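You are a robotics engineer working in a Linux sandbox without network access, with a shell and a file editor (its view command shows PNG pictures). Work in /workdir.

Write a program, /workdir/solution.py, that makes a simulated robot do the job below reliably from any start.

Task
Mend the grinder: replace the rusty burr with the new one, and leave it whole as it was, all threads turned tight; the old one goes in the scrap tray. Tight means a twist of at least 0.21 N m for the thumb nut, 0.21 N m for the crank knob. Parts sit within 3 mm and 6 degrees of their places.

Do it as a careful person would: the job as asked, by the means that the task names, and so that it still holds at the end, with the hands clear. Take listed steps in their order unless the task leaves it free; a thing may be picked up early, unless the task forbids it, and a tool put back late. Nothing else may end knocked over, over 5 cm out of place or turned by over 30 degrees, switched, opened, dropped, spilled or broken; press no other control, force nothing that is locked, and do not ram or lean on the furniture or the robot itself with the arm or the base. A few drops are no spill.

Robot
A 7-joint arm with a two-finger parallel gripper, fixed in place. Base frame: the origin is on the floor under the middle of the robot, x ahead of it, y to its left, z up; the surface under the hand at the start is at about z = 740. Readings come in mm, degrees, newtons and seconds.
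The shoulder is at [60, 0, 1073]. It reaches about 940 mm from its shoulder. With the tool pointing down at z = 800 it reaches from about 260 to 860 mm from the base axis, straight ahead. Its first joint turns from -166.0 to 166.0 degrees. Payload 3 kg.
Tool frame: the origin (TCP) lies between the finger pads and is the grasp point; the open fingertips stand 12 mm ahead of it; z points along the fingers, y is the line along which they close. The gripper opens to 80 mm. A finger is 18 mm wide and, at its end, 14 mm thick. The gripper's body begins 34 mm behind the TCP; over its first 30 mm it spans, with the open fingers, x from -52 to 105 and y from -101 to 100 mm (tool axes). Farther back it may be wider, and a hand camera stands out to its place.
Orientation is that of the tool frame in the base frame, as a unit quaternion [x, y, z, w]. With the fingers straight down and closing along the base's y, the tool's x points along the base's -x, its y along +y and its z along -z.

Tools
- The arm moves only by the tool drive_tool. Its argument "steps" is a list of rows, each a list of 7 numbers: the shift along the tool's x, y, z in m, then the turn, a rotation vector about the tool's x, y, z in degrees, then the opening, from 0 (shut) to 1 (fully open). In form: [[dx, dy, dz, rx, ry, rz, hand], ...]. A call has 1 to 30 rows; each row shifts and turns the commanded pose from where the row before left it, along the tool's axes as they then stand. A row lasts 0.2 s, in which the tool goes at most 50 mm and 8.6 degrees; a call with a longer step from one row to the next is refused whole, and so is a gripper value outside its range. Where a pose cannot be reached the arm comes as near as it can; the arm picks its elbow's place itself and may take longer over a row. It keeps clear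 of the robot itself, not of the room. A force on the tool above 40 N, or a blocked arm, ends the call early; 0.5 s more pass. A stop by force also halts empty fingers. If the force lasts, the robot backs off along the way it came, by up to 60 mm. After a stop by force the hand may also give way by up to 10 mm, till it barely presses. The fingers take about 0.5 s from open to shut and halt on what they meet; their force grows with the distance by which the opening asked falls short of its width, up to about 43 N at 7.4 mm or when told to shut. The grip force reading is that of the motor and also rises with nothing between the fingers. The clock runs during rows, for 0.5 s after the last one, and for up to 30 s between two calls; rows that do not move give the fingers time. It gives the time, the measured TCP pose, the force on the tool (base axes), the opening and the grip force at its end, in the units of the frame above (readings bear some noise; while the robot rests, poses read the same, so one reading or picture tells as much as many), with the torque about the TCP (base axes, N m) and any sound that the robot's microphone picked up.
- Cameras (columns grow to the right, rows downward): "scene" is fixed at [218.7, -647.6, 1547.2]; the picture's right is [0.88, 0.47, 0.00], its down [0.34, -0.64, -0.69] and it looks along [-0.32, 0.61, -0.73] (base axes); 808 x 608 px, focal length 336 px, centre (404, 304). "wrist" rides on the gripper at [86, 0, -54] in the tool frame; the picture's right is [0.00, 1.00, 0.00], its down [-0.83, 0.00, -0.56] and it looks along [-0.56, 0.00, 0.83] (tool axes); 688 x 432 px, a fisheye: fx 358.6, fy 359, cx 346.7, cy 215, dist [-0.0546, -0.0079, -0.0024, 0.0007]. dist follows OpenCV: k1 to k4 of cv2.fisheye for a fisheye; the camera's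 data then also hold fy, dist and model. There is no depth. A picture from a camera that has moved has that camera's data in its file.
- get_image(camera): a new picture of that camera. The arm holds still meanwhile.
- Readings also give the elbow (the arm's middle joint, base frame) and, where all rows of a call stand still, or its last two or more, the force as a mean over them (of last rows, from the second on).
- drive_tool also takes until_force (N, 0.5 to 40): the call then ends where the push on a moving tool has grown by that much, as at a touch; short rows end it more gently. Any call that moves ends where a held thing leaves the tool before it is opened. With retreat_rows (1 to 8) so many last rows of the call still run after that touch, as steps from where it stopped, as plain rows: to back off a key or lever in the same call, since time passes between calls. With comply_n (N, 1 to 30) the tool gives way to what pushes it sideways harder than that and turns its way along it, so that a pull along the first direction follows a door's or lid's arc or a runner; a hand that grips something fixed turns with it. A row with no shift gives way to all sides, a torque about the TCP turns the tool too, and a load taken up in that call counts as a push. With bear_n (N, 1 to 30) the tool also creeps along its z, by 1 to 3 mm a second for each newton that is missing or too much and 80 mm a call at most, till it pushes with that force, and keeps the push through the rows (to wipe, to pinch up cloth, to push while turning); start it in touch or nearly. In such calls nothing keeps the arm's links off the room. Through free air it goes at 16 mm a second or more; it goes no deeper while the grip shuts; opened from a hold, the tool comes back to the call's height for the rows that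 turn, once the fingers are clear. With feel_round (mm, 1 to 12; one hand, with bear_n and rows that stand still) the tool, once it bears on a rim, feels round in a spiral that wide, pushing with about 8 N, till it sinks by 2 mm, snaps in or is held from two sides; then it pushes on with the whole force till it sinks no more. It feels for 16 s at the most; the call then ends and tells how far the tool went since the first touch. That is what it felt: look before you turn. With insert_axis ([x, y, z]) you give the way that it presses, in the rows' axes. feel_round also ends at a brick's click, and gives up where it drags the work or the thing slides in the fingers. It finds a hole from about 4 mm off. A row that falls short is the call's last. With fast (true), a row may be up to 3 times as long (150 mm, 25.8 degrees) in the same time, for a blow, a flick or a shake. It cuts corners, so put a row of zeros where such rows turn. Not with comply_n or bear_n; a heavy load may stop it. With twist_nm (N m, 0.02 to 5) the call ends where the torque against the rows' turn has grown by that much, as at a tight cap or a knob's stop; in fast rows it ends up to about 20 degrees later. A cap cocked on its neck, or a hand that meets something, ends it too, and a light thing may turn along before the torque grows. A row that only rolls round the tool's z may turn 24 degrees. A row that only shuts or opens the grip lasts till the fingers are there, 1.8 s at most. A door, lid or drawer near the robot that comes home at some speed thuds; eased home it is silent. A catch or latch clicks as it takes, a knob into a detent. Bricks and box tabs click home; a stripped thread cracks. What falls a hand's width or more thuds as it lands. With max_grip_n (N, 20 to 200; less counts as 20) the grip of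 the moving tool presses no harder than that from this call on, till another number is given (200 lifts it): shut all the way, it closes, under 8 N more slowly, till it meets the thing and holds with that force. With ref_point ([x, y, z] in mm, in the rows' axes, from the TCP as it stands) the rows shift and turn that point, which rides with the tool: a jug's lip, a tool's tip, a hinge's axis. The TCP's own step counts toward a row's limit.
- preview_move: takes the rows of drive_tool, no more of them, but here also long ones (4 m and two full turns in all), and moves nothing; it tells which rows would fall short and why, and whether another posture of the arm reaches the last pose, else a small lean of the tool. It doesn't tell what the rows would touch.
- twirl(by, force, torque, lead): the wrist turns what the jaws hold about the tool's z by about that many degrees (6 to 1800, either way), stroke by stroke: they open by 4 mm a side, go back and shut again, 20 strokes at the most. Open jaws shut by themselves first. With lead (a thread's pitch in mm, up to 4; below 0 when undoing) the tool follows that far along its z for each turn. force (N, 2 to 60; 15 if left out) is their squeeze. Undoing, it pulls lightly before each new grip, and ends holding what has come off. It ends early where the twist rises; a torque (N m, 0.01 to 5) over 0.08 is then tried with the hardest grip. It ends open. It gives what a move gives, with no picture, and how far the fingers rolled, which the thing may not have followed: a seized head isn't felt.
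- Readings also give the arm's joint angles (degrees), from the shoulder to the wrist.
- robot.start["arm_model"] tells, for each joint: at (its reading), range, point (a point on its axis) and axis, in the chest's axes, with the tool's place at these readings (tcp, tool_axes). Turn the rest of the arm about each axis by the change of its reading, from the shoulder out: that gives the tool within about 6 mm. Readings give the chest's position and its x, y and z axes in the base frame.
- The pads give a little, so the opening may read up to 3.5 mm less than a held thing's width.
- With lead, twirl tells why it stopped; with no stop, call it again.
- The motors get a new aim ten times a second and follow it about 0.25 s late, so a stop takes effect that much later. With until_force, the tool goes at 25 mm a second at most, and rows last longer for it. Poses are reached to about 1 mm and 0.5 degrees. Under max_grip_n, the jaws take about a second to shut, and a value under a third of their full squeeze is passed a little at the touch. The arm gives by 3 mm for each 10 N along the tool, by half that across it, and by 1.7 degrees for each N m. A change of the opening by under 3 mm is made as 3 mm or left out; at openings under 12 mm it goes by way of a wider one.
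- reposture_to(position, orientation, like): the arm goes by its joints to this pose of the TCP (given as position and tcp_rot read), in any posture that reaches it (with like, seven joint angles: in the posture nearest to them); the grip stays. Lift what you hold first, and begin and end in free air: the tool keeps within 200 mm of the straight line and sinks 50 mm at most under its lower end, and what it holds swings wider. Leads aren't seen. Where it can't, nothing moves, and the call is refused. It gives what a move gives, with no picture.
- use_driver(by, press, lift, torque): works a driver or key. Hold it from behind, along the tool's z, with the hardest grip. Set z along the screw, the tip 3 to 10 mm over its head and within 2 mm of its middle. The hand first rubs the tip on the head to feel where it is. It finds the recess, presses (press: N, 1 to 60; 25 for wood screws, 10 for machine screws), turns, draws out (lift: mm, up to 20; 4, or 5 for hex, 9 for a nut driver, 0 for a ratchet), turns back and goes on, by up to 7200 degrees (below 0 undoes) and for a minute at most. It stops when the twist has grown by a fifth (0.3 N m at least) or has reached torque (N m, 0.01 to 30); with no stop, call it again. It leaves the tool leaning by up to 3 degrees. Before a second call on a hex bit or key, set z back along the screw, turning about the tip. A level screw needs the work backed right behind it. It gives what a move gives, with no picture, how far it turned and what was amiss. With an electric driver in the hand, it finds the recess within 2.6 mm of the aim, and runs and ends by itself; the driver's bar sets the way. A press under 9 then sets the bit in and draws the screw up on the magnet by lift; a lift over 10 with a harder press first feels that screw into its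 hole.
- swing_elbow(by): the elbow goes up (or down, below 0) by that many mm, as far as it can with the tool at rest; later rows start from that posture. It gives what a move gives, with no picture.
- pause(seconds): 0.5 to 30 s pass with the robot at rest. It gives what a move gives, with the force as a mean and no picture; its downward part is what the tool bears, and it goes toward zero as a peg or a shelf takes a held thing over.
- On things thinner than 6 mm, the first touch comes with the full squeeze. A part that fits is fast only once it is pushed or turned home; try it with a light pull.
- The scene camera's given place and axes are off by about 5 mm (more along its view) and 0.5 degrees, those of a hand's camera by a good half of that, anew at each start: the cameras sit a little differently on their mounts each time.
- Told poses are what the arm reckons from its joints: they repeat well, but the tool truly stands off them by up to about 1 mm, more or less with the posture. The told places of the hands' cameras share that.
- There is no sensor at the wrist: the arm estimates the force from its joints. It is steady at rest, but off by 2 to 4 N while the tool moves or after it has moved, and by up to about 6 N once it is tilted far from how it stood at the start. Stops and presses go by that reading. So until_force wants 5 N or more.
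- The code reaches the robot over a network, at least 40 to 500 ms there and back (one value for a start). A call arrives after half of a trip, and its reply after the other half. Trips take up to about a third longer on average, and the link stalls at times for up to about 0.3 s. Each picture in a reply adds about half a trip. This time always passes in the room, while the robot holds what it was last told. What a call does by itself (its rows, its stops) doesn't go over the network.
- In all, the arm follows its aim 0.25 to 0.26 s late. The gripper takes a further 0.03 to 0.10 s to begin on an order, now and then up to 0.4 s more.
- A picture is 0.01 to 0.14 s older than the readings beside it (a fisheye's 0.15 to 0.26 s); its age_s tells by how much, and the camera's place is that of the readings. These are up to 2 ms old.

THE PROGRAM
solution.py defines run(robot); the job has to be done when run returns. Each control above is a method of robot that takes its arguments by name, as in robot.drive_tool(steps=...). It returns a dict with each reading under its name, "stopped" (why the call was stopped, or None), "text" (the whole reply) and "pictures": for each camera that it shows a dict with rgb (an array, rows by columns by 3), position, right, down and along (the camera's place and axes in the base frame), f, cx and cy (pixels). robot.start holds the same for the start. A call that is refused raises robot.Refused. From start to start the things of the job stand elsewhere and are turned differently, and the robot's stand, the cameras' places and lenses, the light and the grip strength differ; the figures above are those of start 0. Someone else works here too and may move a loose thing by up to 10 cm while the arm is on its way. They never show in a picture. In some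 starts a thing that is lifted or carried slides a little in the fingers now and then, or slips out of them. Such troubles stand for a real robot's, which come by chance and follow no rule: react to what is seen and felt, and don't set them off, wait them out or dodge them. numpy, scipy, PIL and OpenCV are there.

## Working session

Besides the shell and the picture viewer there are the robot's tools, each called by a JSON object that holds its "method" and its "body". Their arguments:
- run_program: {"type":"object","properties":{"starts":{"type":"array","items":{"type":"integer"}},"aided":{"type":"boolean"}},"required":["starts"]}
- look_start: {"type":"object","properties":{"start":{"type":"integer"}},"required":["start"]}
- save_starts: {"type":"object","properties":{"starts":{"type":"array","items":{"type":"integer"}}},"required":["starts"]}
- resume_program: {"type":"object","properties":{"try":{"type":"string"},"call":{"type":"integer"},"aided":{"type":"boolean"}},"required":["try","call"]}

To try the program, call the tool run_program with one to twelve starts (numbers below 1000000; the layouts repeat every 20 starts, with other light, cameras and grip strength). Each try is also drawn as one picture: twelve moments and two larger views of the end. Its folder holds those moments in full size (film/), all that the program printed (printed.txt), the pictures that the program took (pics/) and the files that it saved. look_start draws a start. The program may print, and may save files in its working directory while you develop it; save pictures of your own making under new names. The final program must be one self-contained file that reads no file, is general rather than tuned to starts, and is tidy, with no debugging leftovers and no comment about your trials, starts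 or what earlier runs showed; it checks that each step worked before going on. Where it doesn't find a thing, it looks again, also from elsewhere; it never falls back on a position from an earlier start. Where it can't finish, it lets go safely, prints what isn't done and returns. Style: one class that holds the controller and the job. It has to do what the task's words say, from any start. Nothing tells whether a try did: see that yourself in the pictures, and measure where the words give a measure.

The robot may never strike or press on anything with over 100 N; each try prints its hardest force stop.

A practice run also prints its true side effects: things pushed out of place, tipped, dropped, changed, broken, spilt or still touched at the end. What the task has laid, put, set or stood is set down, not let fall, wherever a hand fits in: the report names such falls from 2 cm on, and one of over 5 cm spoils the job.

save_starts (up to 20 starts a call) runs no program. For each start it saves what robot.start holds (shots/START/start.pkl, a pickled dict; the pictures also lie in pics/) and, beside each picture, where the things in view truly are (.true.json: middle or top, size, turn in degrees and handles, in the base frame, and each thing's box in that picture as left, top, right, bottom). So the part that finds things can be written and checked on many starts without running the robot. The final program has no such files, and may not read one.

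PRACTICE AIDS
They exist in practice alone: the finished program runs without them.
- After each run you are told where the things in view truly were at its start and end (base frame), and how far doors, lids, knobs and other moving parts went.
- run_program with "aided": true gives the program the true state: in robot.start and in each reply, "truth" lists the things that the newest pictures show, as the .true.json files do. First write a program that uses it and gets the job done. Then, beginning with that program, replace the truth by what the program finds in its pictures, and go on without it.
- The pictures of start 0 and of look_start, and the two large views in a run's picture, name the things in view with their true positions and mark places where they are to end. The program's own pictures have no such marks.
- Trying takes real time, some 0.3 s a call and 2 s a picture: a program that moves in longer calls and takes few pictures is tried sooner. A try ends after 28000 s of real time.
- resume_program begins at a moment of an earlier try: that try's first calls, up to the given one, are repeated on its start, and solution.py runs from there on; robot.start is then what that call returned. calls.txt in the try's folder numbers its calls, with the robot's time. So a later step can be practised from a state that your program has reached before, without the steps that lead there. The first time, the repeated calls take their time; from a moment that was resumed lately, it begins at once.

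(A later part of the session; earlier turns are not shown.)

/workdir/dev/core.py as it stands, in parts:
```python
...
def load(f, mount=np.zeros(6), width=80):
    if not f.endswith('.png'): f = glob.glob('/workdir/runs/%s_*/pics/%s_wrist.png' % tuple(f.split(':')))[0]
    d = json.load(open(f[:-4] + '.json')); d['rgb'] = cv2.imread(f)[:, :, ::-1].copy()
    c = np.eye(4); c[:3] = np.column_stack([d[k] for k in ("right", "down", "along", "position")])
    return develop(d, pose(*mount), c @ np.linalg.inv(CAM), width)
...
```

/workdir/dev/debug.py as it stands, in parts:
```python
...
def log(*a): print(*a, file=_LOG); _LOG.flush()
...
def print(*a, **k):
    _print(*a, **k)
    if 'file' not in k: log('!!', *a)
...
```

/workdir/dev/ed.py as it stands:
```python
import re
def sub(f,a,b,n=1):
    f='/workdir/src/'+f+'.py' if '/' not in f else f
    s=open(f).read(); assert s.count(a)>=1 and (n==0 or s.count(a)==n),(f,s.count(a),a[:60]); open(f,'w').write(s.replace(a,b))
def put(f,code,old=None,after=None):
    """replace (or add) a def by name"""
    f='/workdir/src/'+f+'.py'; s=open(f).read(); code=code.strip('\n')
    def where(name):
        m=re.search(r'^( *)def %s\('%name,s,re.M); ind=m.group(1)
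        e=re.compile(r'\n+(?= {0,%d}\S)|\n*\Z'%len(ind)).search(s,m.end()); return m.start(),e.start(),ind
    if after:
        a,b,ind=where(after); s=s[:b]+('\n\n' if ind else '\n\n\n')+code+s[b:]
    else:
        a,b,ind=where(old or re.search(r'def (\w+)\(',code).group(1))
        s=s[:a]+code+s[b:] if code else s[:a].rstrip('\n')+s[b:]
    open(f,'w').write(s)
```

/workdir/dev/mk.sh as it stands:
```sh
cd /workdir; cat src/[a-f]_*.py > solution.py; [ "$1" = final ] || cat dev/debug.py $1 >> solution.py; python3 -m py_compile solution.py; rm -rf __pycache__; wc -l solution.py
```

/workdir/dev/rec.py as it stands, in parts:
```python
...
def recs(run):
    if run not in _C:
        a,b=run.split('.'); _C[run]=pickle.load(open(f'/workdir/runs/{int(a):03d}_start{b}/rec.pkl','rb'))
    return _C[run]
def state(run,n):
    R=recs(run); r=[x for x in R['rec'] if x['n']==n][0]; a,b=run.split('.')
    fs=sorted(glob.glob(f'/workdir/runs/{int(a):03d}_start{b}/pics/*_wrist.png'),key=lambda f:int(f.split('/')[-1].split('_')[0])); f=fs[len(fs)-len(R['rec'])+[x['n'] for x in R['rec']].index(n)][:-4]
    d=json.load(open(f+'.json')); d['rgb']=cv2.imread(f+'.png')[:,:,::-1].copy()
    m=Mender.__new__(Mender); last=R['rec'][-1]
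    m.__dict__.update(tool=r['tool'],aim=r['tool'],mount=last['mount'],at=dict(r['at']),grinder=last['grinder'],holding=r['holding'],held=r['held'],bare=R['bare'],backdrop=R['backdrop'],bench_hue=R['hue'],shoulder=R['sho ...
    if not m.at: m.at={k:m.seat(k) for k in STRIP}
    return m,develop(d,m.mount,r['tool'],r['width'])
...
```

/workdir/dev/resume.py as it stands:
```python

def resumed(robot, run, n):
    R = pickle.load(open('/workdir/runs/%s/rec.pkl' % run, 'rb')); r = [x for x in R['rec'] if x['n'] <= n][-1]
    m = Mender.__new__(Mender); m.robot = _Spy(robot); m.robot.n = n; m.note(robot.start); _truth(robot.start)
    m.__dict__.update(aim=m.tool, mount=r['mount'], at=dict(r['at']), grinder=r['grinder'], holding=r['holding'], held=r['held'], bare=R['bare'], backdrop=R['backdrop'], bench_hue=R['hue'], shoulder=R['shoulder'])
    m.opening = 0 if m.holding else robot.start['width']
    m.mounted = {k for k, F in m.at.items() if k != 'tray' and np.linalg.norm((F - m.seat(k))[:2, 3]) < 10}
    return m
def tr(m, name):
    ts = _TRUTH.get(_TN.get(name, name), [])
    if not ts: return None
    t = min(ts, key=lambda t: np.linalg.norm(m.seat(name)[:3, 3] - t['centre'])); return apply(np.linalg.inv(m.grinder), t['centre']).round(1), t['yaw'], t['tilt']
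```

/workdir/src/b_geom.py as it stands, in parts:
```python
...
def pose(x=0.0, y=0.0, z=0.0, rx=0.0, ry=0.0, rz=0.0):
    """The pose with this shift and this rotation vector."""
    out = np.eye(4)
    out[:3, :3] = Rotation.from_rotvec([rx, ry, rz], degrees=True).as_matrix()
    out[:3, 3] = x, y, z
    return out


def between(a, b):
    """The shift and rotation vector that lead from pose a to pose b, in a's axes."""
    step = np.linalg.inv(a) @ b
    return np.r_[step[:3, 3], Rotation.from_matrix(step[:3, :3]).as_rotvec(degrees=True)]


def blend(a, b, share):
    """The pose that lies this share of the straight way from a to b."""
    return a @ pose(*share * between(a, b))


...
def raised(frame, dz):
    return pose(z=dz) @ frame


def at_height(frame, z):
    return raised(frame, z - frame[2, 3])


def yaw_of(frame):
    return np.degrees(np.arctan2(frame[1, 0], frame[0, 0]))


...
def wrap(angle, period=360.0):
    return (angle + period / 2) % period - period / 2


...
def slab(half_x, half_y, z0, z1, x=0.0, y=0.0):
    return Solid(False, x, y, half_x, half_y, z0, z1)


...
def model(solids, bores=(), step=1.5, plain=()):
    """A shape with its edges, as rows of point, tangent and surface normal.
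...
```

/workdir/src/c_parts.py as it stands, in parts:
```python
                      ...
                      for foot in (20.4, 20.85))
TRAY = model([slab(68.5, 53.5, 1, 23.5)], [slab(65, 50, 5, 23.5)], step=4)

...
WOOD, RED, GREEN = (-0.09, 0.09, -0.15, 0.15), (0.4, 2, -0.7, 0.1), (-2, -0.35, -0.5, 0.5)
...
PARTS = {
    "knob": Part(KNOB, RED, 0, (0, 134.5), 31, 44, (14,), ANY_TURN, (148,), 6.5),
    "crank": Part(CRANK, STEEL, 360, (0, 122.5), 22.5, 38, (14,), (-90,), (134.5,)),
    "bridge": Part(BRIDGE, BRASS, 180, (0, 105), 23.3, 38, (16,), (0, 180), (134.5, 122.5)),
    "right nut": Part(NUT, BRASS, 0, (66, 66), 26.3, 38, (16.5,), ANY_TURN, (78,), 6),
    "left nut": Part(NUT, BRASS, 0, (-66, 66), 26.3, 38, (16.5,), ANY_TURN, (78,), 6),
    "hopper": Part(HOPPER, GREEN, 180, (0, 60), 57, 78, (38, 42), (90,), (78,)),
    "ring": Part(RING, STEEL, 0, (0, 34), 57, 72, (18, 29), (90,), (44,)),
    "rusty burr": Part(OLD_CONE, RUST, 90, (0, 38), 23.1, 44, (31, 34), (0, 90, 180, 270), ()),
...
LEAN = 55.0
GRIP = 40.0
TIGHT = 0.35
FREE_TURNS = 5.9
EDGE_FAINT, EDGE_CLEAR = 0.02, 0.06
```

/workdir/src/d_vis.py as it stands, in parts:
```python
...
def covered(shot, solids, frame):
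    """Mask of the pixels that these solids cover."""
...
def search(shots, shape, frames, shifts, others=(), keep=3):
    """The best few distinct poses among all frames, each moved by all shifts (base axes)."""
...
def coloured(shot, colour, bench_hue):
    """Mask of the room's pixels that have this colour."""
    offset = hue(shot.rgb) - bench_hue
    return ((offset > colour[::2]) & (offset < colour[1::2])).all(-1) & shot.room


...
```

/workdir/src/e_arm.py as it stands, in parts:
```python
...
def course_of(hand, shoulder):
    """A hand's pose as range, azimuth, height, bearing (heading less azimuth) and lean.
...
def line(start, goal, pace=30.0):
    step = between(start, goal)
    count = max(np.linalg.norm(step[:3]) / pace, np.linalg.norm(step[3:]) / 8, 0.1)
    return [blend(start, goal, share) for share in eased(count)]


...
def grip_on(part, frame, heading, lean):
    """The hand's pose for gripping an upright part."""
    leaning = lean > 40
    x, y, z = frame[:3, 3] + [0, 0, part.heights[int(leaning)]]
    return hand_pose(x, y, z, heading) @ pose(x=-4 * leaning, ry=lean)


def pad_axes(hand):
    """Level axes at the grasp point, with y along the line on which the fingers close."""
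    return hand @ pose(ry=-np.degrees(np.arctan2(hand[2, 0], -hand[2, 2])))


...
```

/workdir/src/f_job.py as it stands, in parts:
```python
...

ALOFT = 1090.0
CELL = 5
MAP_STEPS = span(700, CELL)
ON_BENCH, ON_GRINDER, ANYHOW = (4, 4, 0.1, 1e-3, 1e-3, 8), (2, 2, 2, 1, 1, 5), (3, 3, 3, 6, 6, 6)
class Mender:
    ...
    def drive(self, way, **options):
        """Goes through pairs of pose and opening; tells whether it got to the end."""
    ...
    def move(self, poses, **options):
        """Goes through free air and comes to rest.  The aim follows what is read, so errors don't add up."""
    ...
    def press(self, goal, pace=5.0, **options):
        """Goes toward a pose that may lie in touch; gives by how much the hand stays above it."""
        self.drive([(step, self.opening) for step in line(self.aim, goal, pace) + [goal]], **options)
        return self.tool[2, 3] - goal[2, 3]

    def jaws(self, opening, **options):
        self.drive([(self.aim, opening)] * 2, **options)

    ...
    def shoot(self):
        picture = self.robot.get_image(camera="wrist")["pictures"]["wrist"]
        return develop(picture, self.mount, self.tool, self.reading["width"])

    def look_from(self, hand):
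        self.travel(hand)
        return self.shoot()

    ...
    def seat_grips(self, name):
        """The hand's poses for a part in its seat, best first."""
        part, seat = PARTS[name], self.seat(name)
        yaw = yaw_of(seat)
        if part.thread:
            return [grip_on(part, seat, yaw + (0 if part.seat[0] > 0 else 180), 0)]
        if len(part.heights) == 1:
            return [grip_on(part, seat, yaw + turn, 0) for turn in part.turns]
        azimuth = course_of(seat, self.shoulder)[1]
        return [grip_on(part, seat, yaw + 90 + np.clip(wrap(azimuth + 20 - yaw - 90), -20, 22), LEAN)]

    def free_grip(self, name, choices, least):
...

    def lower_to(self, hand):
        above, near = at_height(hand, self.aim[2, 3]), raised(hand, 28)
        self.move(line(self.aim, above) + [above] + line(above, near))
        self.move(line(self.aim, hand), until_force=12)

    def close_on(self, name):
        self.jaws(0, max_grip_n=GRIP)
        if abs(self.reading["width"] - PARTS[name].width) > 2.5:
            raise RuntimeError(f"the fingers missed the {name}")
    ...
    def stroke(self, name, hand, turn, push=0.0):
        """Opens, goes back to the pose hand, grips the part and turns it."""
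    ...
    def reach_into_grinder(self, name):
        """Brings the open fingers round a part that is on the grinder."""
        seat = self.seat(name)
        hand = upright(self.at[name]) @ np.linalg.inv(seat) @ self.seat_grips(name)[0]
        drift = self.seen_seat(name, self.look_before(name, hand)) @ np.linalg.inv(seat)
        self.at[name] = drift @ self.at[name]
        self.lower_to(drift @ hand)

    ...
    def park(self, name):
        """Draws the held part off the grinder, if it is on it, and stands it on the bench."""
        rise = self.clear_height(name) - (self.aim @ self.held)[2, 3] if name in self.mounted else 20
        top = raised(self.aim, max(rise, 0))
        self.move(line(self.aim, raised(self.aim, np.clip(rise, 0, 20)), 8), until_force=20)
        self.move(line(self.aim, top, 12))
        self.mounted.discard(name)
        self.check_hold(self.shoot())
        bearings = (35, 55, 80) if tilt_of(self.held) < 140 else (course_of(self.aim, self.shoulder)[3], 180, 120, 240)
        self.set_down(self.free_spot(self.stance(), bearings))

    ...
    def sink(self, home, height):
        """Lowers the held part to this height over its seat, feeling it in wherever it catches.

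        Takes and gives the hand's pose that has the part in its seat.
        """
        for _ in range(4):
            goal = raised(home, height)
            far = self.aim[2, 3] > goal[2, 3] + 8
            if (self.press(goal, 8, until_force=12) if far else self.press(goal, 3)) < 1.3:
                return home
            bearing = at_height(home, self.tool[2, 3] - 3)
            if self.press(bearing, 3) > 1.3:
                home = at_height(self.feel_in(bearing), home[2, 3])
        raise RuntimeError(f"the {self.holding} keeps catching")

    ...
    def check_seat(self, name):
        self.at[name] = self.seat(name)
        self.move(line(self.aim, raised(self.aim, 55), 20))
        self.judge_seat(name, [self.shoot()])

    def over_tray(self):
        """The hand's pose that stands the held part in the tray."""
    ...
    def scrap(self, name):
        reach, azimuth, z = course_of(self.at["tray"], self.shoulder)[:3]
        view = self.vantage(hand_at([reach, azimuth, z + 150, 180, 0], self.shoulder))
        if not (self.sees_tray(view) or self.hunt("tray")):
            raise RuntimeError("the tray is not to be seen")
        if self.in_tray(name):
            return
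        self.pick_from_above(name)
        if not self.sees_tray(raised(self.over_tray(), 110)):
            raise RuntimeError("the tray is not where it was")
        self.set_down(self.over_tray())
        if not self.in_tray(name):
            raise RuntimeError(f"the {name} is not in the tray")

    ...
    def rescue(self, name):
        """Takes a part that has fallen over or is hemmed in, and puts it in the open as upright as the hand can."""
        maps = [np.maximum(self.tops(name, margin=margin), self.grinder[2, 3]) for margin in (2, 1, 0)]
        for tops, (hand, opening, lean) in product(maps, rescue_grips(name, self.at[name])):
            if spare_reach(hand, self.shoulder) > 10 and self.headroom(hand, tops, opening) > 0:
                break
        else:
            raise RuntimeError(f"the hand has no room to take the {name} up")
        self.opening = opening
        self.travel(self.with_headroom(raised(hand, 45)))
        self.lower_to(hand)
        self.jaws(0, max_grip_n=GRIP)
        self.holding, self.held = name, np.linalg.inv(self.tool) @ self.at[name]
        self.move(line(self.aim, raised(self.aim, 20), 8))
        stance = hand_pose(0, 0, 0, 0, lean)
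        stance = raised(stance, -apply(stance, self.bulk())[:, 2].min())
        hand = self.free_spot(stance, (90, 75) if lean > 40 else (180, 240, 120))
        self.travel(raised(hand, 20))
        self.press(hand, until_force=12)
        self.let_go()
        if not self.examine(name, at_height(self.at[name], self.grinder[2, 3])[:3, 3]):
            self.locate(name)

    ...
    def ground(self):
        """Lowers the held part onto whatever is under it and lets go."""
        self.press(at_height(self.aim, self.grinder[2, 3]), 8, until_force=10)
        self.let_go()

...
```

```bash
cd /workdir; cat > dev/g23.py <<'E'
exec(open('dev/rec.py').read())
import re
for st in (21,22,23,24,26,29,31,33,34,35,36,39):
    L=open(f'runs/029_start{st}/log.txt').read(); n0=int(re.search(r'persist take_off ring #(\d+)',L).group(1))
    n=[r['n'] for r in recs(f'29.{st}')['rec'] if r['n']>n0][0]
    m,s=state(f'29.{st}',n); h=m.seat_grips('ring')[0]
    J={int(l.split()[0]):l.strip() for l in open(f'runs/029_start{st}/joints.txt')}
    print(st,'turn %.0f'%wrap(yaw_of(pad_axes(h))-yaw_of(m.grinder)-90),J[n+1][-48:],'->',J[n+2][14:], L.count('STOPPED'))
for k in range(20):
    d=json.load(open(glob.glob(f'shots/{k}/**/*scene.true.json',recursive=True)[0])); d=d if isinstance(d,list) else d['things']
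    t=[t for t in d if t['name']=='grinder hopper']
    if t: t=t[0]; print(k, round(wrap(np.degrees(np.arctan2(t['centre'][1],t['centre'][0]-60))-t['yaw']-90)),end=' | ')
m,s=state('29.36',194); cv2.imwrite('dev/a.png',cv2.resize(s.rgb[:,:,::-1],None,fx=1.5,fy=1.5))
E
python3 dev/g23.py; grep -h STOPPED runs/021*/log.txt runs/018*/log.txt | cut -c1-30,150-260
```

```text
21 turn 10 1333.] [ 371. -442.  832.] [0.9, -0.6, 1.3] 72.4 ->  [-82.  28.  23. 133. 149.  31.   2.] [ 120. -209. 1317.] [ 370. -442.  803.] [0.7, 0.3, -1.4] 72.4 0
22 turn 19 . 1298.] [513. 440. 831.] [2.3, -1.2, -2.5] 72.2 ->  [ 31.  36.  12. 115. 144.  26.  13.] [ 265.  143. 1283.] [511. 441. 804.] [-1.6, -0.9, 0.7] 71.7 0
23 turn 10 . 1288.] [583. 370. 831.] [-1.9, 2.0, -1.6] 72.5 ->  [ 15.  38.  20. 112. 144.  22.   9.] [ 301.   92. 1273.] [582. 370. 803.] [-3.1, 2.2, 0.1] 72.5 2
24 turn 5 . 1314.] [583. 298. 832.] [-1.1, 0.6, -0.6] 72.1 ->  [ 20.  32.   8. 122. 145.  30.  14.] [ 279.   91. 1298.] [583. 298. 804.] [0.4, 0.2, -1.2] 72.1 0
26 turn 15 5. 1269.] [584. 440. 831.] [2.1, 0.8, -1.9] 71.8 ->  [ 28.  42.  13. 103. 139.  20.  19.] [ 292.  142. 1253.] [584. 440. 803.] [1.6, 0.7, -1.0] 71.8 0
29 turn 6 14. 1318.] [201. 574. 832.] [3.0, 0.2, 3.7] 72.0 ->  [ 90.  31. -15. 126. 144.  37.  25.] [  82.  232. 1302.] [201. 574. 803.] [2.3, 0.6, 4.5] 72.0 0
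31 turn 14 91. 1317.] [513. 369. 832.] [3.5, 2.5, 4.8] 71.7 ->  [ 18.  32.  18. 124. 147.  29.   7.] [ 272.   97. 1301.] [513. 370. 804.] [1.1, 0.9, 4.0] 71.7 0
33 turn 8 47. 1267.] [202. 674. 831.] [0.7, 2.3, 1.9] 71.8 ->  [ 67.  43.  12. 102. 138.  20.  20.] [ 152.  258. 1251.] [201. 674. 803.] [3.2, 2.8, 2.1] 71.8 0
34 turn 15 . 1300.] [547. 405. 832.] [0.6, -0.1, -0.2] 71.8 ->  [ 36.  35.   3. 116. 142.  28.  20.] [ 260.  149. 1284.] [547. 405. 803.] [0.5, 0.6, -1.3] 71.8 0
35 turn 14 . 1318.] [512. 369. 830.] [-0.2, -0.6, 0.6] 71.7 ->  [ 59.  32. -21. 128. 144.  40.  27.] [ 204.  183. 1302.] [512. 369. 802.] [0.1, 0.3, 0.5] 71.7 0
36 turn 22 3. 1274.] [513. 511. 831.] [-1.3, 0.7, 1.6] 71.6 ->  [ 50.  40.  -1. 106. 142.  24.  25.] [ 234.  202. 1261.] [511. 510. 807.] [-3.6, 0.5, 3.8] 71.6 6
39 turn 4 339.] [ 574. -150.  831.] [-1.6, -1.3, 0.6] 72.2 ->  [  0.  26. -19. 136. 147.  42.  21.] [ 269.  -24. 1323.] [ 574. -150.  803.] [-1.8, -2.5, -0.7] 72.2 1
0 -5 | 1 -10 | 2 -1 | 3 -10 | 4 -15 | 5 -11 | 6 -5 | 7 -5 | 8 -10 | 9 -14 | 10 -6 | 11 -6 | 12 -15 | 13 -12 | 14 -5 | 15 -6 | 16 4 | 17 -11 | 18 -4 | 19 -16 |   #222 STOPPED stopped in row 
  #55 STOPPED stopped in row 1
  #338 STOPPED stopped in row s the tool got [-1.5, 0.3, -0.2] 37.9 [717.9, -40.2, 781.4]
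  #238 STOPPED stopped in row 
  #253 STOPPED stopped in row ]
  #738 STOPPED stopped in row 
  #283 STOPPED stopped in row  measured one [0.4, 0.4, -0.4] 25.2 [437.5, 522.8, 755.3]
  #321 STOPPED stopped in row 
  #161 STOPPED stopped in row 
  #293 STOPPED stopped in row s the tool got [-1.2, 2.3, -1.9] 23.1 [549.2, 404.0, 836.6][ WARN:0@1.405] global loadsave.cpp:1063 imwrite_ Unsupported depth image for selected encoder is fallbacked to CV_8U.
```

View /workdir/dev/a.png

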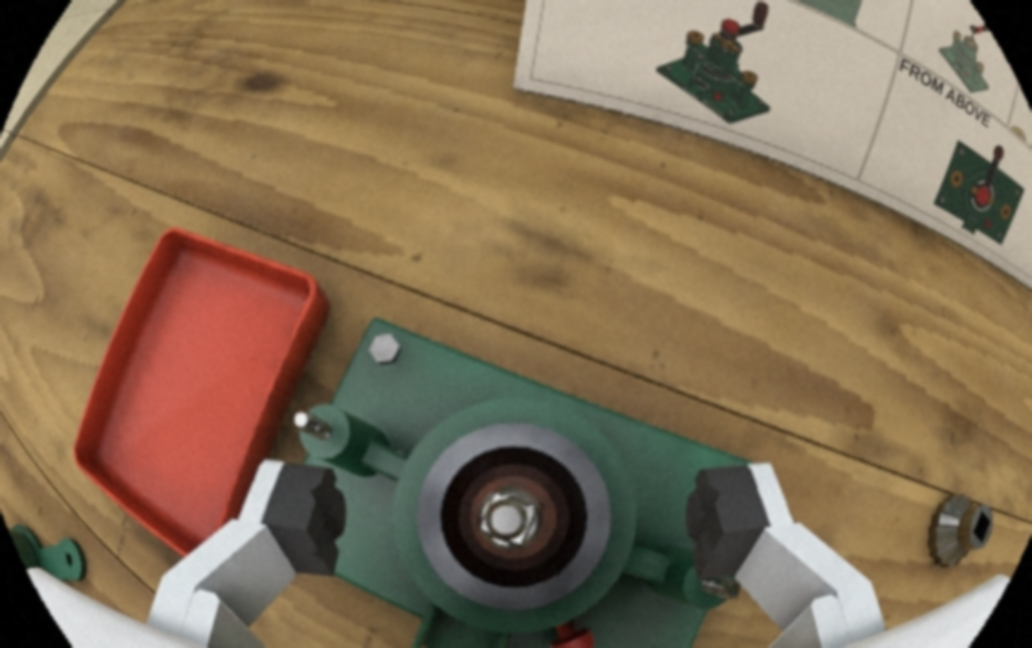

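```bash
cd /workdir; cat > /tmp/e.py <<'E'
exec(open('dev/ed.py').read())
sub('c_parts','TRAY = model([slab(68.5, 53.5, 1, 23.5)], [slab(65, 50, 5, 23.5)], step=4)','TRAY = model([slab(70, 54.5, 1, 24)], [slab(68, 52.5, 2.5, 24)], step=4)')
sub('c_parts','(0, 34), 57, 72,','(0, 34), 57, 67,')
sub('f_job','''        azimuth = course_of(seat, self.shoulder)[1]
        return [grip_on(part, seat, yaw + 90 + np.clip(wrap(azimuth + 20 - yaw - 90), -20, 22), LEAN)]
''','''        easy = wrap(course_of(seat, self.shoulder)[1] + 20 - yaw - 90)
        clear_of_studs = 15 if name == "ring" else 22
        return [grip_on(part, seat, yaw + 90 + np.clip(easy, -clear_of_studs, clear_of_studs), LEAN)]
''')
put('f_job','''
    def creep(self, goal, force=12):
        """Goes up or down till something is in the way; gives by how much the hand stays above the goal.

        The force reading is rough, so a stop counts only if the hand then fails to follow a further small step.
        """
        for _ in range(30):
            gap = abs(self.press(goal, 8, until_force=force))
            if not self.reading["stopped"] or abs(self.press(blend(self.aim, goal, 3 / max(gap, 3)), 3)) > 1.3:
                break
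        return self.tool[2, 3] - goal[2, 3]
''',after='press')
put('f_job','''
    def lower_to(self, hand):
        above, near = at_height(hand, self.aim[2, 3]), raised(hand, 28)
        self.move(line(self.aim, above) + [above] + line(above, near))
        if self.creep(hand) > 2:
            raise RuntimeError("something is in the fingers' way")
        self.move([hand])
''')
sub('f_job','''        self.move(line(self.aim, raised(self.aim, np.clip(rise, 0, 20)), 8), until_force=20)
''','''        if self.creep(raised(self.aim, np.clip(rise, 0, 20)), 20) < -3:
            raise RuntimeError(f"the {name} is stuck")
''')
sub('f_job','''            if (self.press(goal, 8, until_force=12) if far else self.press(goal, 3)) < 1.3:''','''            if (self.creep(goal) if far else self.press(goal, 3)) < 1.3:''')
sub('f_job','''        self.press(hand, until_force=12)
''','''        self.creep(hand)
''')
sub('f_job','''        self.press(at_height(self.aim, self.grinder[2, 3]), 8, until_force=10)
''','''        self.creep(at_height(self.aim, self.grinder[2, 3]))
''')
put('f_job','''
    def sees_tray(self, view, name):
        """Whether the tray's colour fills its outline where it is thought to be, but for the named part."""
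        shot = self.look_from(view)
        part = covered(shot, PARTS[name].shape.solids, self.tool @ self.held if self.holding else self.at[name])
        tray = covered(shot, TRAY.solids, self.at["tray"]) & shot.room & ~part
        return np.sum(tray & coloured(shot, RED, self.bench_hue)) > 0.85 * np.sum(tray)
''')
sub('f_job','self.sees_tray(view) or','self.sees_tray(view, name) or')
sub('f_job','self.sees_tray(raised(self.over_tray(), 110))','self.sees_tray(raised(self.over_tray(), 110), name)')
E
python3 /tmp/e.py; sh dev/mk.sh; grep -h twists runs/029_start2[1234]/log.txt; echo; grep -h ' seat ' runs/029*/log.txt | awk '{n=$3; v=$4; if ($4=="nut"||$4=="burr") {v=$5}; if (!(n in mn) || v<mn[n]) mn[n]=v} END{for (k in mn) print k, mn[k]}'; grep -c FEEL runs/029*/log.txt; grep -h swing runs/029*/log.txt | head; grep -h SOUND runs/029*/log.txt | cut -c1-200 | head
```

```text
1459 solution.py
  twists right nut 60(0.03) 52*(-0.04) 18*(-0.17) 28*(-0.26) 30*(-0.25) 4*(-0.13) 1*(-0.09)
  twists left nut 17*(-0.09) 40*(-0.11) 23*(0.13) 21*(-0.11)
  twists right nut 30*(-0.14) 1*(0.09) 31*(0.06) 1*(-0.09) 1*(-0.21)
  twists knob 60(0.06) 60(-0.06) 60(0.04) 14*(-0.01) 46*(-0.32) 2*(-0.29) 3*(-0.37)
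  twists right nut 60(-0.07) 59(0.13) 27*(-0.10) 2*(-0.35) 2*(-0.22)
  twists left nut 4*(-0.23) 4*(-0.06)
  twists right nut 4*(0.02) 28*(-0.52) 31*(-0.48) 33*(-0.23) 6*(-0.34) 1*(-0.07)
  twists knob 32*(0.17) 60(0.06) 60(0.04) 38*(-0.07) 31*(-0.05) 16*(0.10) 6*(-0.14)
  twists right nut 61(0.09) 59(0.15) 21*(-0.15) 17*(-0.12)
  twists left nut 59(0.10) 40*(-0.15) 15*(0.23) 15*(-0.41)
  twists right nut 17*(-0.19) 18*(-0.09)
  twists knob 60(-0.15) 60(-0.23) 60(-0.05) 59(0.31) 11*(-0.36) 21*(-0.39)
  twists right nut 60(0.15) 14*(0.10) 18*(-0.07)
  twists left nut 45*(0.00) 22*(-0.02) 22*(-0.26)
  twists right nut 18*(-0.17) 18*(-0.13)
  twists knob 60(0.15) 60(0.20) 60(0.19) 59(0.37) 38*(-0.07) 2*(0.06) 1*(-0.07)

left 0.79
hopper 0.70
new 0.57
right 0.78
ring 0.90
knob 0.63
crank 0.74
bridge 0.76
runs/029_start21/log.txt:0
runs/029_start22/log.txt:1
runs/029_start23/log.txt:0
runs/029_start24/log.txt:1
runs/029_start26/log.txt:1
runs/029_start29/log.txt:1
runs/029_start31/log.txt:2
runs/029_start33/log.txt:1
runs/029_start34/log.txt:2
runs/029_start35/log.txt:0
runs/029_start36/log.txt:0
runs/029_start39/log.txt:1
  #558 swing [-18.9, 1.2, -9.9, 114.2, 0.3, 64.5, 49.9]
  #576 swing [-42.9, 1.3, -17.6, 114.2, 0.3, 64.5, -15.7]
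  #619 swing [-41.5, 1.4, -14.3, 114.0, 0.4, 64.7, -100.2]
  #603 swing [48.4, 1.3, -4.6, 114.1, 0.2, 64.6, -19.9]
  #684 swing [47.1, 1.5, -3.2, 114.0, 0.1, 64.6, -20.2]
  #767 swing [42.8, 1.5, 1.1, 113.8, 0.0, 64.8, 49.8]
  #851 swing [48.4, 1.4, -4.6, 113.9, 0.3, 64.7, -100.1]
  #933 swing [49.4, 1.4, -5.6, 114.0, 0.0, 64.8, -20.0]
  #18 swing [43.4, 1.3, -4.5, 114.0, -0.1, 64.6, 49.9]
  #719 swing [78.2, 1.4, -11.6, 114.0, 0.1, 64.6, 21.6]
  #478 SOUND ['heard: thud']
```

```bash
cd /workdir; for s in 26 29 31 33 34 35 39; do echo $s; grep -h twists runs/029_start$s/log.txt | sed 's/([^)]*)//g; s/twists//' | tr '\n' '|'; echo; done; grep -h 'persist tighten' runs/029_start22/log.txt runs/029_start21/log.txt; grep -h -B6 -A3 FEEL runs/029_start{22,31}/log.txt | cut -c1-110; sed -n '505,524p' runs/029_start22/calls.txt | cut -c1-200
```

```text
26
   right nut 53* 7* 4*|   left nut 3* 9*|   right nut 4* 5*|   knob 60 60 60 60 18* 19*|
29
   right nut 60 60 37* 6* 2*|   left nut 60 10* 41* 12* 1*|   right nut 2* 3*|   knob 60 60 60 45* 2* 6*|
31
   right nut 60 9* 15*|   left nut 40* 0* 3*|   right nut 14* 11*|   knob 60 60 60 60 2* 2*|
33
   right nut 17* 60 60 22* 9*|   left nut 60 59 14* 18*|   right nut 10* 9*|   knob 60 60 60 59 8* 12*|
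34
   right nut 60 40* 19* 15*|   left nut 2* 2*|   right nut 17* 18*|   knob 60 60 60 27* 15* 29* 17* 1*|
35
   right nut 60 7* 15*|   left nut 34* 44* 1* 0*|   right nut 15* 17*|   knob 60 60 60 16* 24*|
39
   right nut 60 26* 38* 60 2* 2*|   left nut 18* 36* 59 14* 15*|   right nut 3* 2*|   knob 60 60 60 60 9* 10*|
== persist tighten right nut #384 t=1043 cpu=44
== persist tighten left nut #401 t=1082 cpu=44
== persist tighten right nut #413 t=1106 cpu=44
== persist tighten knob #504 t=1308 cpu=50
== persist tighten right nut #378 t=1072 cpu=44
== persist tighten left nut #399 t=1124 cpu=44
== persist tighten right nut #415 t=1167 cpu=45
== persist tighten knob #501 t=1370 cpu=48
  #464 press -0.3 [0.16 0.47] [-0.2, 0.8, -1.6] foot 138.2
  #465 hold [-0. -0.  0.  0.] 0.54 w 22.4 
  #466 press -0.1 [0.05 0.28] [-0.2, 0.5, -1.5] foot 136.9
  #467 press -0.1 [0.15 0.28] [-0.6, 0.7, -1.3] foot 131.4
  #468 press 5.3 [-0.25 -0.12] [-5.7, -4.5, 10.4] foot 130.8
  #469 press 3.0 [-0.25 -0.12] [-4.5, -3.3, 6.6] foot 130.8
  FEEL crank
  #471 press -0.3 [0.05 0.08] [-1.8, -1.5, -1.9] foot 127.5
  #472 press -0.6 [ 0.2 -0.3] [-2.5, -2.1, -1.0] foot 124.9
  #473 press 2.7 [-0.2 -0.1] [-4.7, -4.5, 6.1] foot 122.7
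--
  #234 press 0.7 [-0.22 -0.09] [1.2, 1.5, 3.1] foot 71.2
  #235 press 0.7 [ 0.38 -0.09] [1.8, 1.4, 1.5] foot 65.7
  #236 press 0.6 [-0.22  0.11] [1.9, -0.2, 2.7] foot 50.6
  #237 press 0.8 [-0.02  0.41] [3.3, 1.2, 3.0] foot 45.3
  #238 press 1.6 [0.08 0.31] [2.3, 0.4, 2.5] foot 42.6
  #239 press 1.6 [0.08 0.41] [1.7, 1.6, 2.5] foot 41.2
  FEEL new burr
  #241 press 1.6 [0.28 0.51] [2.0, 0.2, 1.5] foot 41.2
  #243 press 1.1 [0.38 0.51] [3.1, -0.2, 2.3] foot 40.7
  #244 press 1.4 [0.  0.1] [0.2, 1.8, -0.2] foot 42.4
--
  #460 press 0.0 [ 0.76 -0.59] [-1.8, 0.7, 2.9] foot 138.5
  #461 hold [ 0.  -0.2  1.1  0. ] 0.55 w 22.4 
  #462 press 0.5 [ 0.72 -0.57] [-1.8, 0.6, 3.1] foot 137.5
  #463 press -0.5 [ 0.82 -0.27] [-0.7, 0.2, 1.3] foot 131.0
  #464 press 5.0 [ 0.72 -0.17] [-3.5, -3.7, 12.2] foot 130.5
  #465 press 2.8 [ 0.92 -0.07] [-2.2, -2.4, 8.2] foot 130.3
  FEEL crank
  #467 press -0.3 [ 0.02 -0.27] [-1.0, -0.1, 0.7] foot 127.2
  #468 press -0.4 [0. 0.] [-2.0, -0.9, 1.4] foot 125.1
  #469 press 1.9 [0.3 0.2] [-0.8, -1.2, 5.3] foot 121.9
505 1310.8 s drive_tool
506 1310.9 s get_image
507 1312.9 s drive_tool
508 1315.1 s drive_tool
509 1317.8 s drive_tool
510 1320.8 s drive_tool
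511 1323.6 s drive_tool
512 1327.3 s drive_tool
513 1330.6 s drive_tool
514 1334.7 s drive_tool
515 1337.7 s drive_tool
516 1341.8 s drive_tool
517 1344.8 s drive_tool
518 1349.2 s drive_tool
519 1352.3 s drive_tool
520 1354.5 s drive_tool
521 1357.4 s drive_tool
522 1358.6 s drive_tool
523 1359.9 s drive_tool
524 1361.9 s drive_tool
```

```bash
cd /workdir; cp /tmp/x.py /tmp/toss.py; grep -h 'persist tighten' runs/029_start39/log.txt; cat > /tmp/x.py <<'E'
def run(robot):
    run_, n = ('029_start22', 384) if robot.start['position'][1] > 0 else ('029_start39', N39)
    m = resumed(robot, run_, n); m.holding = None; m.opening = robot.start['width']
    try:
        for name in ('right nut', 'left nut'):
            m.reach_into_grinder(name); hand = m.aim @ pose(rz=-30); m.shoot(); y = tr(m, name)[1]; log('##', name, tr(m, name))
            for lim in [0.35] * 8 + [0.5] * 3 + [0.7] * 2 + [None] * 2:
                t00 = m.reading['wrist_torque'][2]
                m.stroke(name, hand, 0); t0 = m.reading['wrist_torque'][2]; w0 = m.reading['width']; m.shoot(); y0 = tr(m, name)[1]
                m.drive([(hand @ pose(rz=turn), 0) for turn in range(4, 61 if lim else 41, 4)], **({'twist_nm': lim} if lim else {}))
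                r = m.reading; m.shoot(); y1 = tr(m, name)[1]
                log('## lim', lim, 'hand %.0f%s' % (between(hand, m.tool)[5], '*' if r['stopped'] else ''), 'nut on close %.0f, in stroke %.0f' % (wrap(y - y0), wrap(y0 - y1)), 'tq', t0, r['wrist_torque'][2], 'w', w0, r['width'], r['gripper_force'], r['contact_force']); y = y1
            m.jaws(38); m.check_seat(name)
    except Exception: log(traceback.format_exc()[-900:])
E
N=$(grep -h 'persist tighten' runs/029_start39/log.txt | head -1 | sed 's/.*#\([0-9]*\).*/\1/'); sed -i "s/N39/$N/" /tmp/x.py; sh dev/mk.sh "dev/resume.py /tmp/x.py"
```

```text
== persist tighten right nut #394 t=1073 cpu=51
== persist tighten left nut #413 t=1118 cpu=51
== persist tighten right nut #431 t=1162 cpu=51
== persist tighten knob #518 t=1349 cpu=57
1485 solution.py
```

{"method": "resume_program", "body": {"try": "029_start22", "call": 384, "aided": true}}

```text
start 22: the program ran to its end; ended at 1255 s after 139 calls; force stops 0; side effects: none; picture: runs/030_start22/film.png
truly, at the start (base frame, mm): new burr middle [521.0, 293.0, 755.0], turned -129.0 degrees; ring burr middle [515.0, 444.0, 787.0], turned -45.0 degrees; grinder hopper middle [515.0, 444.0, 822.0], turned -45.0 degrees; bearing bridge middle [515.0, 444.0, 854.0], turned -45.0 degrees; grinder crank middle [543.0, 472.0, 890.0], turned -45.0 degrees; thumb nut middle [468.0, 491.0, 814.0], turned -45.0 degrees; thumb nut middle [561.0, 397.0, 814.0], turned -45.0 degrees; crank knob middle [515.0, 444.0, 884.0], turned -45.0 degrees; scrap tray top [349.0, 577.0, 744.0], turned -152.0 degrees; scrap tray middle [349.0, 577.0, 752.0], turned -62.0 degrees
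truly, at the end (base frame, mm): ring burr middle [514.0, 444.0, 787.0], turned -45.0 degrees; grinder hopper middle [515.0, 444.0, 822.0], turned -45.0 degrees; bearing bridge middle [331.0, 402.0, 749.0], turned -33.0 degrees; grinder crank middle [678.0, 306.0, 768.0], turned -63.0 degrees; thumb nut middle [468.0, 491.0, 814.0], turned 37.0 degrees; thumb nut middle [561.0, 397.0, 814.0], turned 99.0 degrees; crank knob middle [401.0, 331.0, 750.0], turned -44.0 degrees; rusty burr middle [331.0, 260.0, 755.0], turned 15.0 degrees; scrap tray top [349.0, 577.0, 744.0], turned -152.0 degrees; scrap tray middle [349.0, 577.0, 752.0], turned -62.0 degrees; leaflet middle [723.0, 571.0, 873.0], turned -51.0 degrees
```

```bash
cd /workdir; cat runs/030*/log.txt | cut -c1-170
```

```text
  #388 press -0.1 [0.03 0.  ] [-1.1, 0.7, 0.5] 
## right nut (array([66.3, -0.6, 74.2]), -116.0, 0)
## lim 0.35 hand 60 nut on close 0, in stroke 60 tq -0.02 0.0 w 26.6 26.6 38.8 [-0.5, 1.6, 0.6]
## lim 0.35 hand 57* nut on close -4, in stroke 57 tq -0.17 -0.09 w 25.3 25.3 38.4 [0.3, 0.5, -0.3]
## lim 0.35 hand 11* nut on close 0, in stroke 0 tq -0.25 -0.14 w 26.6 25.3 34.2 [-0.9, 0.5, 0.5]
## lim 0.35 hand 21* nut on close 0, in stroke 9 tq -0.06 -0.21 w 26.6 25.3 34.2 [-0.8, 0.4, -0.3]
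## lim 0.35 hand 3* nut on close 0, in stroke -3 tq -0.1 -0.24 w 27.1 26.8 38.8 [-1.0, -0.5, 0.1]
## lim 0.35 hand 28* nut on close 0, in stroke 11 tq 0.01 -0.32 w 27.1 25.3 32.8 [0.7, 1.3, -0.1]
## lim 0.35 hand 29* nut on close 0, in stroke 1 tq -0.12 -0.3 w 27.1 25.3 32.8 [0.4, 1.7, -0.1]
## lim 0.35 hand 33* nut on close 0, in stroke 3 tq 0.05 -0.26 w 26.8 25.3 33.0 [0.8, -0.3, 0.0]
## lim 0.5 hand 59 nut on close 0, in stroke 5 tq -0.05 0.1 w 26.6 27.1 41.9 [-0.4, 0.2, -0.3]
## lim 0.5 hand 39* nut on close 0, in stroke 1 tq 0.01 0.07 w 26.0 25.3 37.1 [1.0, 0.2, 0.8]
## lim 0.5 hand 41* nut on close 0, in stroke 1 tq -0.04 0.16 w 26.0 25.3 36.6 [1.0, 1.1, -0.6]
## lim 0.7 hand 60 nut on close 0, in stroke 1 tq 0.26 0.31 w 26.0 27.1 45.3 [0.3, 0.2, -0.3]
## lim 0.7 hand 60 nut on close 1, in stroke 1 tq 0.13 0.41 w 25.7 27.1 45.2 [-0.6, -0.2, -0.5]
## lim None hand 40 nut on close 0, in stroke 1 tq 0.33 -0.08 w 25.3 25.5 40.3 [-0.6, 1.8, -0.2]
## lim None hand 41 nut on close 0, in stroke 0 tq -0.09 -0.22 w 25.3 25.5 40.0 [0.1, -1.4, 1.4]
  #453 seat right nut 0.82 [ 0.7 -0.7  1.1 -0.5  0.9 -0. ] ERR [ 0.4 -0.3  0.5] yaw -45.0/99.0 tilt 1.1/0
  #458 press -0.3 [0.63 0.48] [0.9, 0.5, 0.7] 
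## left nut (array([-65.9,   0. ,  74.2]), 98.0, 0)
## lim 0.35 hand 31* nut on close 0, in stroke 31 tq 0.04 -0.19 w 25.3 25.3 40.3 [-0.9, -0.3, 0.9]
## lim 0.35 hand 1* nut on close 0, in stroke 0 tq -0.03 -0.16 w 26.8 26.8 40.9 [1.3, 1.4, 0.0]
## lim 0.35 hand 0* nut on close 0, in stroke 1 tq 0.04 -0.03 w 26.8 26.8 39.9 [1.3, 0.7, 0.3]
## lim 0.35 hand 40* nut on close 0, in stroke 8 tq 0.08 -0.2 w 26.8 25.3 33.4 [-1.0, -1.9, 0.4]
## lim 0.35 hand 3* nut on close 0, in stroke 7 tq 0.24 0.08 w 25.7 25.3 37.4 [-0.7, -0.8, -0.8]
## lim 0.35 hand 3* nut on close 0, in stroke 1 tq 0.15 -0.27 w 25.3 25.3 39.8 [0.3, 1.0, -0.4]
## lim 0.35 hand 3* nut on close 0, in stroke 1 tq -0.04 -0.43 w 25.5 25.3 37.7 [0.8, 1.5, -0.8]
## lim 0.35 hand 3* nut on close 0, in stroke 0 tq -0.36 -0.23 w 25.7 25.3 37.8 [-0.4, -0.1, -0.2]
## lim 0.5 hand 4* nut on close 0, in stroke 0 tq -0.17 -0.29 w 25.5 25.3 38.2 [-1.2, -1.0, 0.7]
## lim 0.5 hand 6* nut on close 0, in stroke 2 tq -0.21 -0.26 w 25.7 25.3 37.0 [0.0, 0.5, -0.1]
## lim 0.5 hand 13* nut on close 0, in stroke 7 tq -0.07 -0.2 w 26.0 25.3 36.3 [-0.2, -0.7, 1.1]
## lim 0.7 hand 59 nut on close 0, in stroke 1 tq -0.05 0.34 w 26.6 25.3 33.4 [-1.9, -2.9, 0.8]
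## lim 0.7 hand 59 nut on close 0, in stroke 1 tq 0.09 0.37 w 26.8 25.3 33.4 [-2.2, -2.0, -0.1]
## lim None hand 39 nut on close 0, in stroke 0 tq -0.19 0.04 w 26.8 27.1 40.9 [-0.9, -0.7, -0.1]
## lim None hand 39 nut on close 0, in stroke 1 tq -0.4 0.29 w 26.8 27.1 40.9 [0.5, 1.0, 0.0]
  #523 seat left nut 0.85 [-0.6  0.3  1.2  0.1 -0.6  0. ] ERR [-0.4  0.7  0.5] yaw -45.0/37.0 tilt 0.6/0
```

```bash
cd /workdir; cat > /tmp/e.py <<'E'
exec(open('dev/ed.py').read())
put('f_job','''
    def twist(self, name, hand, limit):
        """Grips a threaded part and turns it on by a short stroke; tells whether the twist rose to the limit."""
        self.stroke(name, hand, 0)
        self.drive([(hand @ pose(rz=turn), 0) for turn in range(4, 61, 4)], twist_nm=limit)
        return "torque" in (self.reading["stopped"] or "")

    def tighten(self, name):
        """Turns a threaded part on till it resists three times running, then nips it up.

        Both limits lie well over the twist that is asked, as the reading is rough.
        """
        self.reach_into_grinder(name)
        hand, firm = self.aim @ pose(rz=-30), 0
        for _ in range(24):
            firm = firm + 1 if self.twist(name, hand, TIGHT) else 0
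            if firm == 3:
                self.twist(name, hand, NIPPED)
                self.twist(name, hand, NIPPED)
                self.jaws(PARTS[name].opening)
                return self.check_seat(name)
        raise RuntimeError(f"the {name} does not get tight")
''',old='tighten')
sub('c_parts','TIGHT = 0.35\n','TIGHT, NIPPED = 0.35, 0.5\n')
E
python3 /tmp/e.py; sh dev/mk.sh; for s in 24 26 29 33 34 39; do echo $s $(grep -h FEEL runs/029_start$s/log.txt); done;  grep -h -A8 'FEEL new' runs/029_start31/log.txt | cut -c1-110; for s in 21 22 23 24 26 29 33 34 35 39; do grep -h -B2 'seat new' runs/029_start$s/log.txt | sed 's/\[[^]]*\] \[[^]]*\] foot/foot/' | tr '\n' ' '; echo; done
```

```text
1467 solution.py
24 FEEL crank
26 FEEL left nut
29 FEEL crank
33 FEEL crank
34 FEEL crank FEEL knob
39 FEEL crank
  FEEL new burr
  #241 press 1.6 [0.28 0.51] [2.0, 0.2, 1.5] foot 41.2
  #243 press 1.1 [0.38 0.51] [3.1, -0.2, 2.3] foot 40.7
  #244 press 1.4 [0.  0.1] [0.2, 1.8, -0.2] foot 42.4
  #245 press 0.9 [-0.1  0. ] [1.4, 0.9, 1.6] foot 40.3
  #246 press 1.2 [-0.3  0.1] [1.1, 1.3, 1.3] foot 42.2
  #247 press 2.6 [0. 0.] [1.4, 0.6, 6.6] foot 38.1
  #250 seat new burr 0.61 [-0.4  0.3 -0.   0.1 -0.3  0. ] 
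== persist put_on ring #250 t=648 cpu=35
  #235 press 0.5 foot 41.5   #236 press 2.8 foot 38.3   #239 seat new burr 0.67 [ 0.3  0.1 -0.  -0.1 -0.1 -0. ]  
  #236 press -0.2 foot 40.8   #237 press 2.5 foot 38.0   #240 seat new burr 0.58 [-0.4 -0.5 -0.   0.3 -0.3  0. ]  
  #239 press -1.0 foot 40.0   #240 press 2.2 foot 37.7   #243 seat new burr 0.57 [-0.  -0.6 -0.   0.4  0.1 -0. ]  
  #246 press -0.4 foot 40.6   #247 press 2.5 foot 38.0   #250 seat new burr 0.59 [ 0.5 -0.5 -0.   0.1  0.  -0. ]  
  #254 press 0.7 foot 41.7   #255 press 2.7 foot 38.2   #258 seat new burr 0.57 [ 0.5 -0.2 -0.   0.2  0.4 -0. ]  
  #234 press -0.3 foot 40.7   #235 press 2.4 foot 37.9   #238 seat new burr 0.61 [-0.3  0.2 -0.  -0.  -0.4 -0. ]  
  #256 press 0.1 foot 41.1   #257 press 2.5 foot 38.1   #260 seat new burr 0.64 [ 0.1 -0.1 -0.  -0.1  0.1 -0. ]  
  #251 press 0.1 foot 41.1   #252 press 2.5 foot 38.0   #255 seat new burr 0.64 [-0.1 -0.1 -0.   0.1 -0.3  0. ]  
  #252 press 1.0 foot 42.0   #253 press 2.5 foot 38.0   #256 seat new burr 0.66 [-0.4  0.4 -0.  -0.6 -0.2  0. ]  
  #255 press -0.5 foot 40.5   #256 press 2.4 foot 38.0   #259 seat new burr 0.58 [-0.4  0.2 -0.  -0.3 -0.6 -0. ]  
```

```bash
cd /workdir; cat > dev/g24.py <<'E'
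import re,glob,sys,numpy as np,collections
np.set_printoptions(linewidth=200)
mid=[];last=[];sd=[];pull=[]
for f in sorted(glob.glob('runs/%s*/log.txt'%sys.argv[1])):
    L=open(f).read().split('\n'); step=''
    for i,l in enumerate(L):
        if l.startswith('=='): step=l
        m=re.search(r'#(\d+) press (\S+) .*foot (\S+)',l)
        if m:
            v=float(m.group(2)); foot=float(m.group(3)); nx=L[i+1]
            if foot<9: sd.append((v,foot,'confirm' in nx))
            elif 'put_on' in step: (last if ' seat ' in nx else mid).append((v,f[9:16],m.group(1),step.split('#')[0][18:],foot))
print('mid',np.histogram([a[0] for a in mid],np.arange(-2,6,.25)+.01)[0],np.arange(-2,6,.25))
print([a for a in mid if 1.1<a[0]<2.7])
d=collections.defaultdict(list)
for a in last: d[a[3]].append(a[0])
for k in d: print(k,sorted(d[k]))
print('set down final',np.percentile([a[0] for a in sd if a[2]],[0,5,50,95,100]),'foot',np.percentile([a[1] for a in sd if a[2]],[0,5,50,95,100]),'nonfinal',[a for a in sd if not a[2]][:10])
E
python3 dev/g24.py 029
```

```text
mid [ 1  0  0  7 16 48 66 99 69 74 20 16  9  1  4  3  2  1  1  7  0  0  0  0  0  0  0  1  0  2  1] [-2.   -1.75 -1.5  -1.25 -1.   -0.75 -0.5  -0.25  0.    0.25  0.5   0.75  1.    1.25  1.5   1.75  2.    2.25  2.5   2.75  3.    3.25  3.5   3.75  4.    4.25  4.5   4.75  5.    5.25  5.5   5.75]
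[(1.9, 'start21', '294', 'left nut ', 76.9), (2.4, 'start22', '352', 'right nut ', 77.4), (2.1, 'start23', '395', 'right nut ', 77.1), (1.2, 'start26', '252', 'new burr ', 51.2), (1.9, 'start26', '313', 'left nut ', 76.9), (1.2, 'start31', '231', 'new burr ', 120.7), (1.6, 'start31', '238', 'new burr ', 42.6), (1.6, 'start31', '239', 'new burr ', 41.2), (1.6, 'start31', '241', 'new burr ', 41.2), (1.4, 'start31', '244', 'new burr ', 42.4), (1.2, 'start31', '246', 'new burr ', 42.2), (1.7, 'start34', '490', 'knob ', 146.7), (2.6, 'start34', '491', 'knob ', 146.3), (2.2, 'start39', '312', 'left nut ', 77.2), (1.8, 'start39', '503', 'knob ', 145.8)]
new burr  [2.2, 2.4, 2.5, 2.5, 2.5, 2.5, 2.5, 2.6, 2.7, 2.8]
ring  [2.0, 2.2, 2.3, 2.4, 2.7, 2.7, 2.7, 2.8, 2.9, 2.9, 3.4]
hopper  [1.5, 2.4, 2.8, 2.8, 2.8, 2.8, 2.8, 2.9, 3.0, 3.1, 3.2]
left nut  [2.1, 2.3, 2.4, 2.5, 2.7, 2.7, 2.7, 3.0, 3.2, 3.2]
right nut  [2.4, 2.5, 2.6, 2.7, 2.7, 2.8, 2.9, 3.0, 3.1, 3.4, 3.4]
bridge  [2.0, 2.1, 2.1, 2.2, 2.2, 2.2, 2.3, 2.3, 2.6]
crank  [1.9, 2.3, 2.3, 2.3, 2.3, 2.5, 2.5, 2.7, 3.2, 3.5]
knob  [2.0, 2.0, 2.2, 2.3, 2.3, 2.5, 2.5, 2.6, 2.7, 2.7, 2.7]
set down final [1.   1.4  2.   2.73 3.1 ] foot [-1.3  -0.6   0.    0.73  1.1 ] nonfinal [(-0.0, 5.3, False), (0.7, -1.3, False)]
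```

```bash
cd /workdir; grep -n '1\.3' src/f_job.py; python3 - <<'E'
import re
s=open('src/f_job.py').read()
s=re.sub(r'([<>]) 1\.3:',r'\1 CAUGHT:',s)
s=s.replace('ALOFT = 1090.0\n','ALOFT = 1090.0\nCAUGHT = 1.7  # a hand that stays this far short of its aim bears on something\n')
s=s.replace('''        for _ in range(4):
            goal = raised(home, height)''','''        for _ in range(6):
            goal = raised(home, height)''')
open('src/f_job.py','w').write(s)
E
grep -n CAUGHT src/f_job.py; sh dev/mk.sh
```

```text
73:            if not self.reading["stopped"] or abs(self.press(blend(self.aim, goal, 3 / max(gap, 3)), 3)) > 1.3:
219:        score = ndimage.gaussian_filter(marks, 0.6 * size) - 1.3 * ndimage.gaussian_filter(marks, 2 * size)
571:            if self.press(hand) < 1.3:
583:            if (self.creep(goal) if far else self.press(goal, 3)) < 1.3:
586:            if self.press(bearing, 3) > 1.3:
6:CAUGHT = 1.7  # a hand that stays this far short of its aim bears on something
74:            if not self.reading["stopped"] or abs(self.press(blend(self.aim, goal, 3 / max(gap, 3)), 3)) > CAUGHT:
572:            if self.press(hand) < CAUGHT:
584:            if (self.creep(goal) if far else self.press(goal, 3)) < CAUGHT:
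587:            if self.press(bearing, 3) > CAUGHT:
1468 solution.py
```

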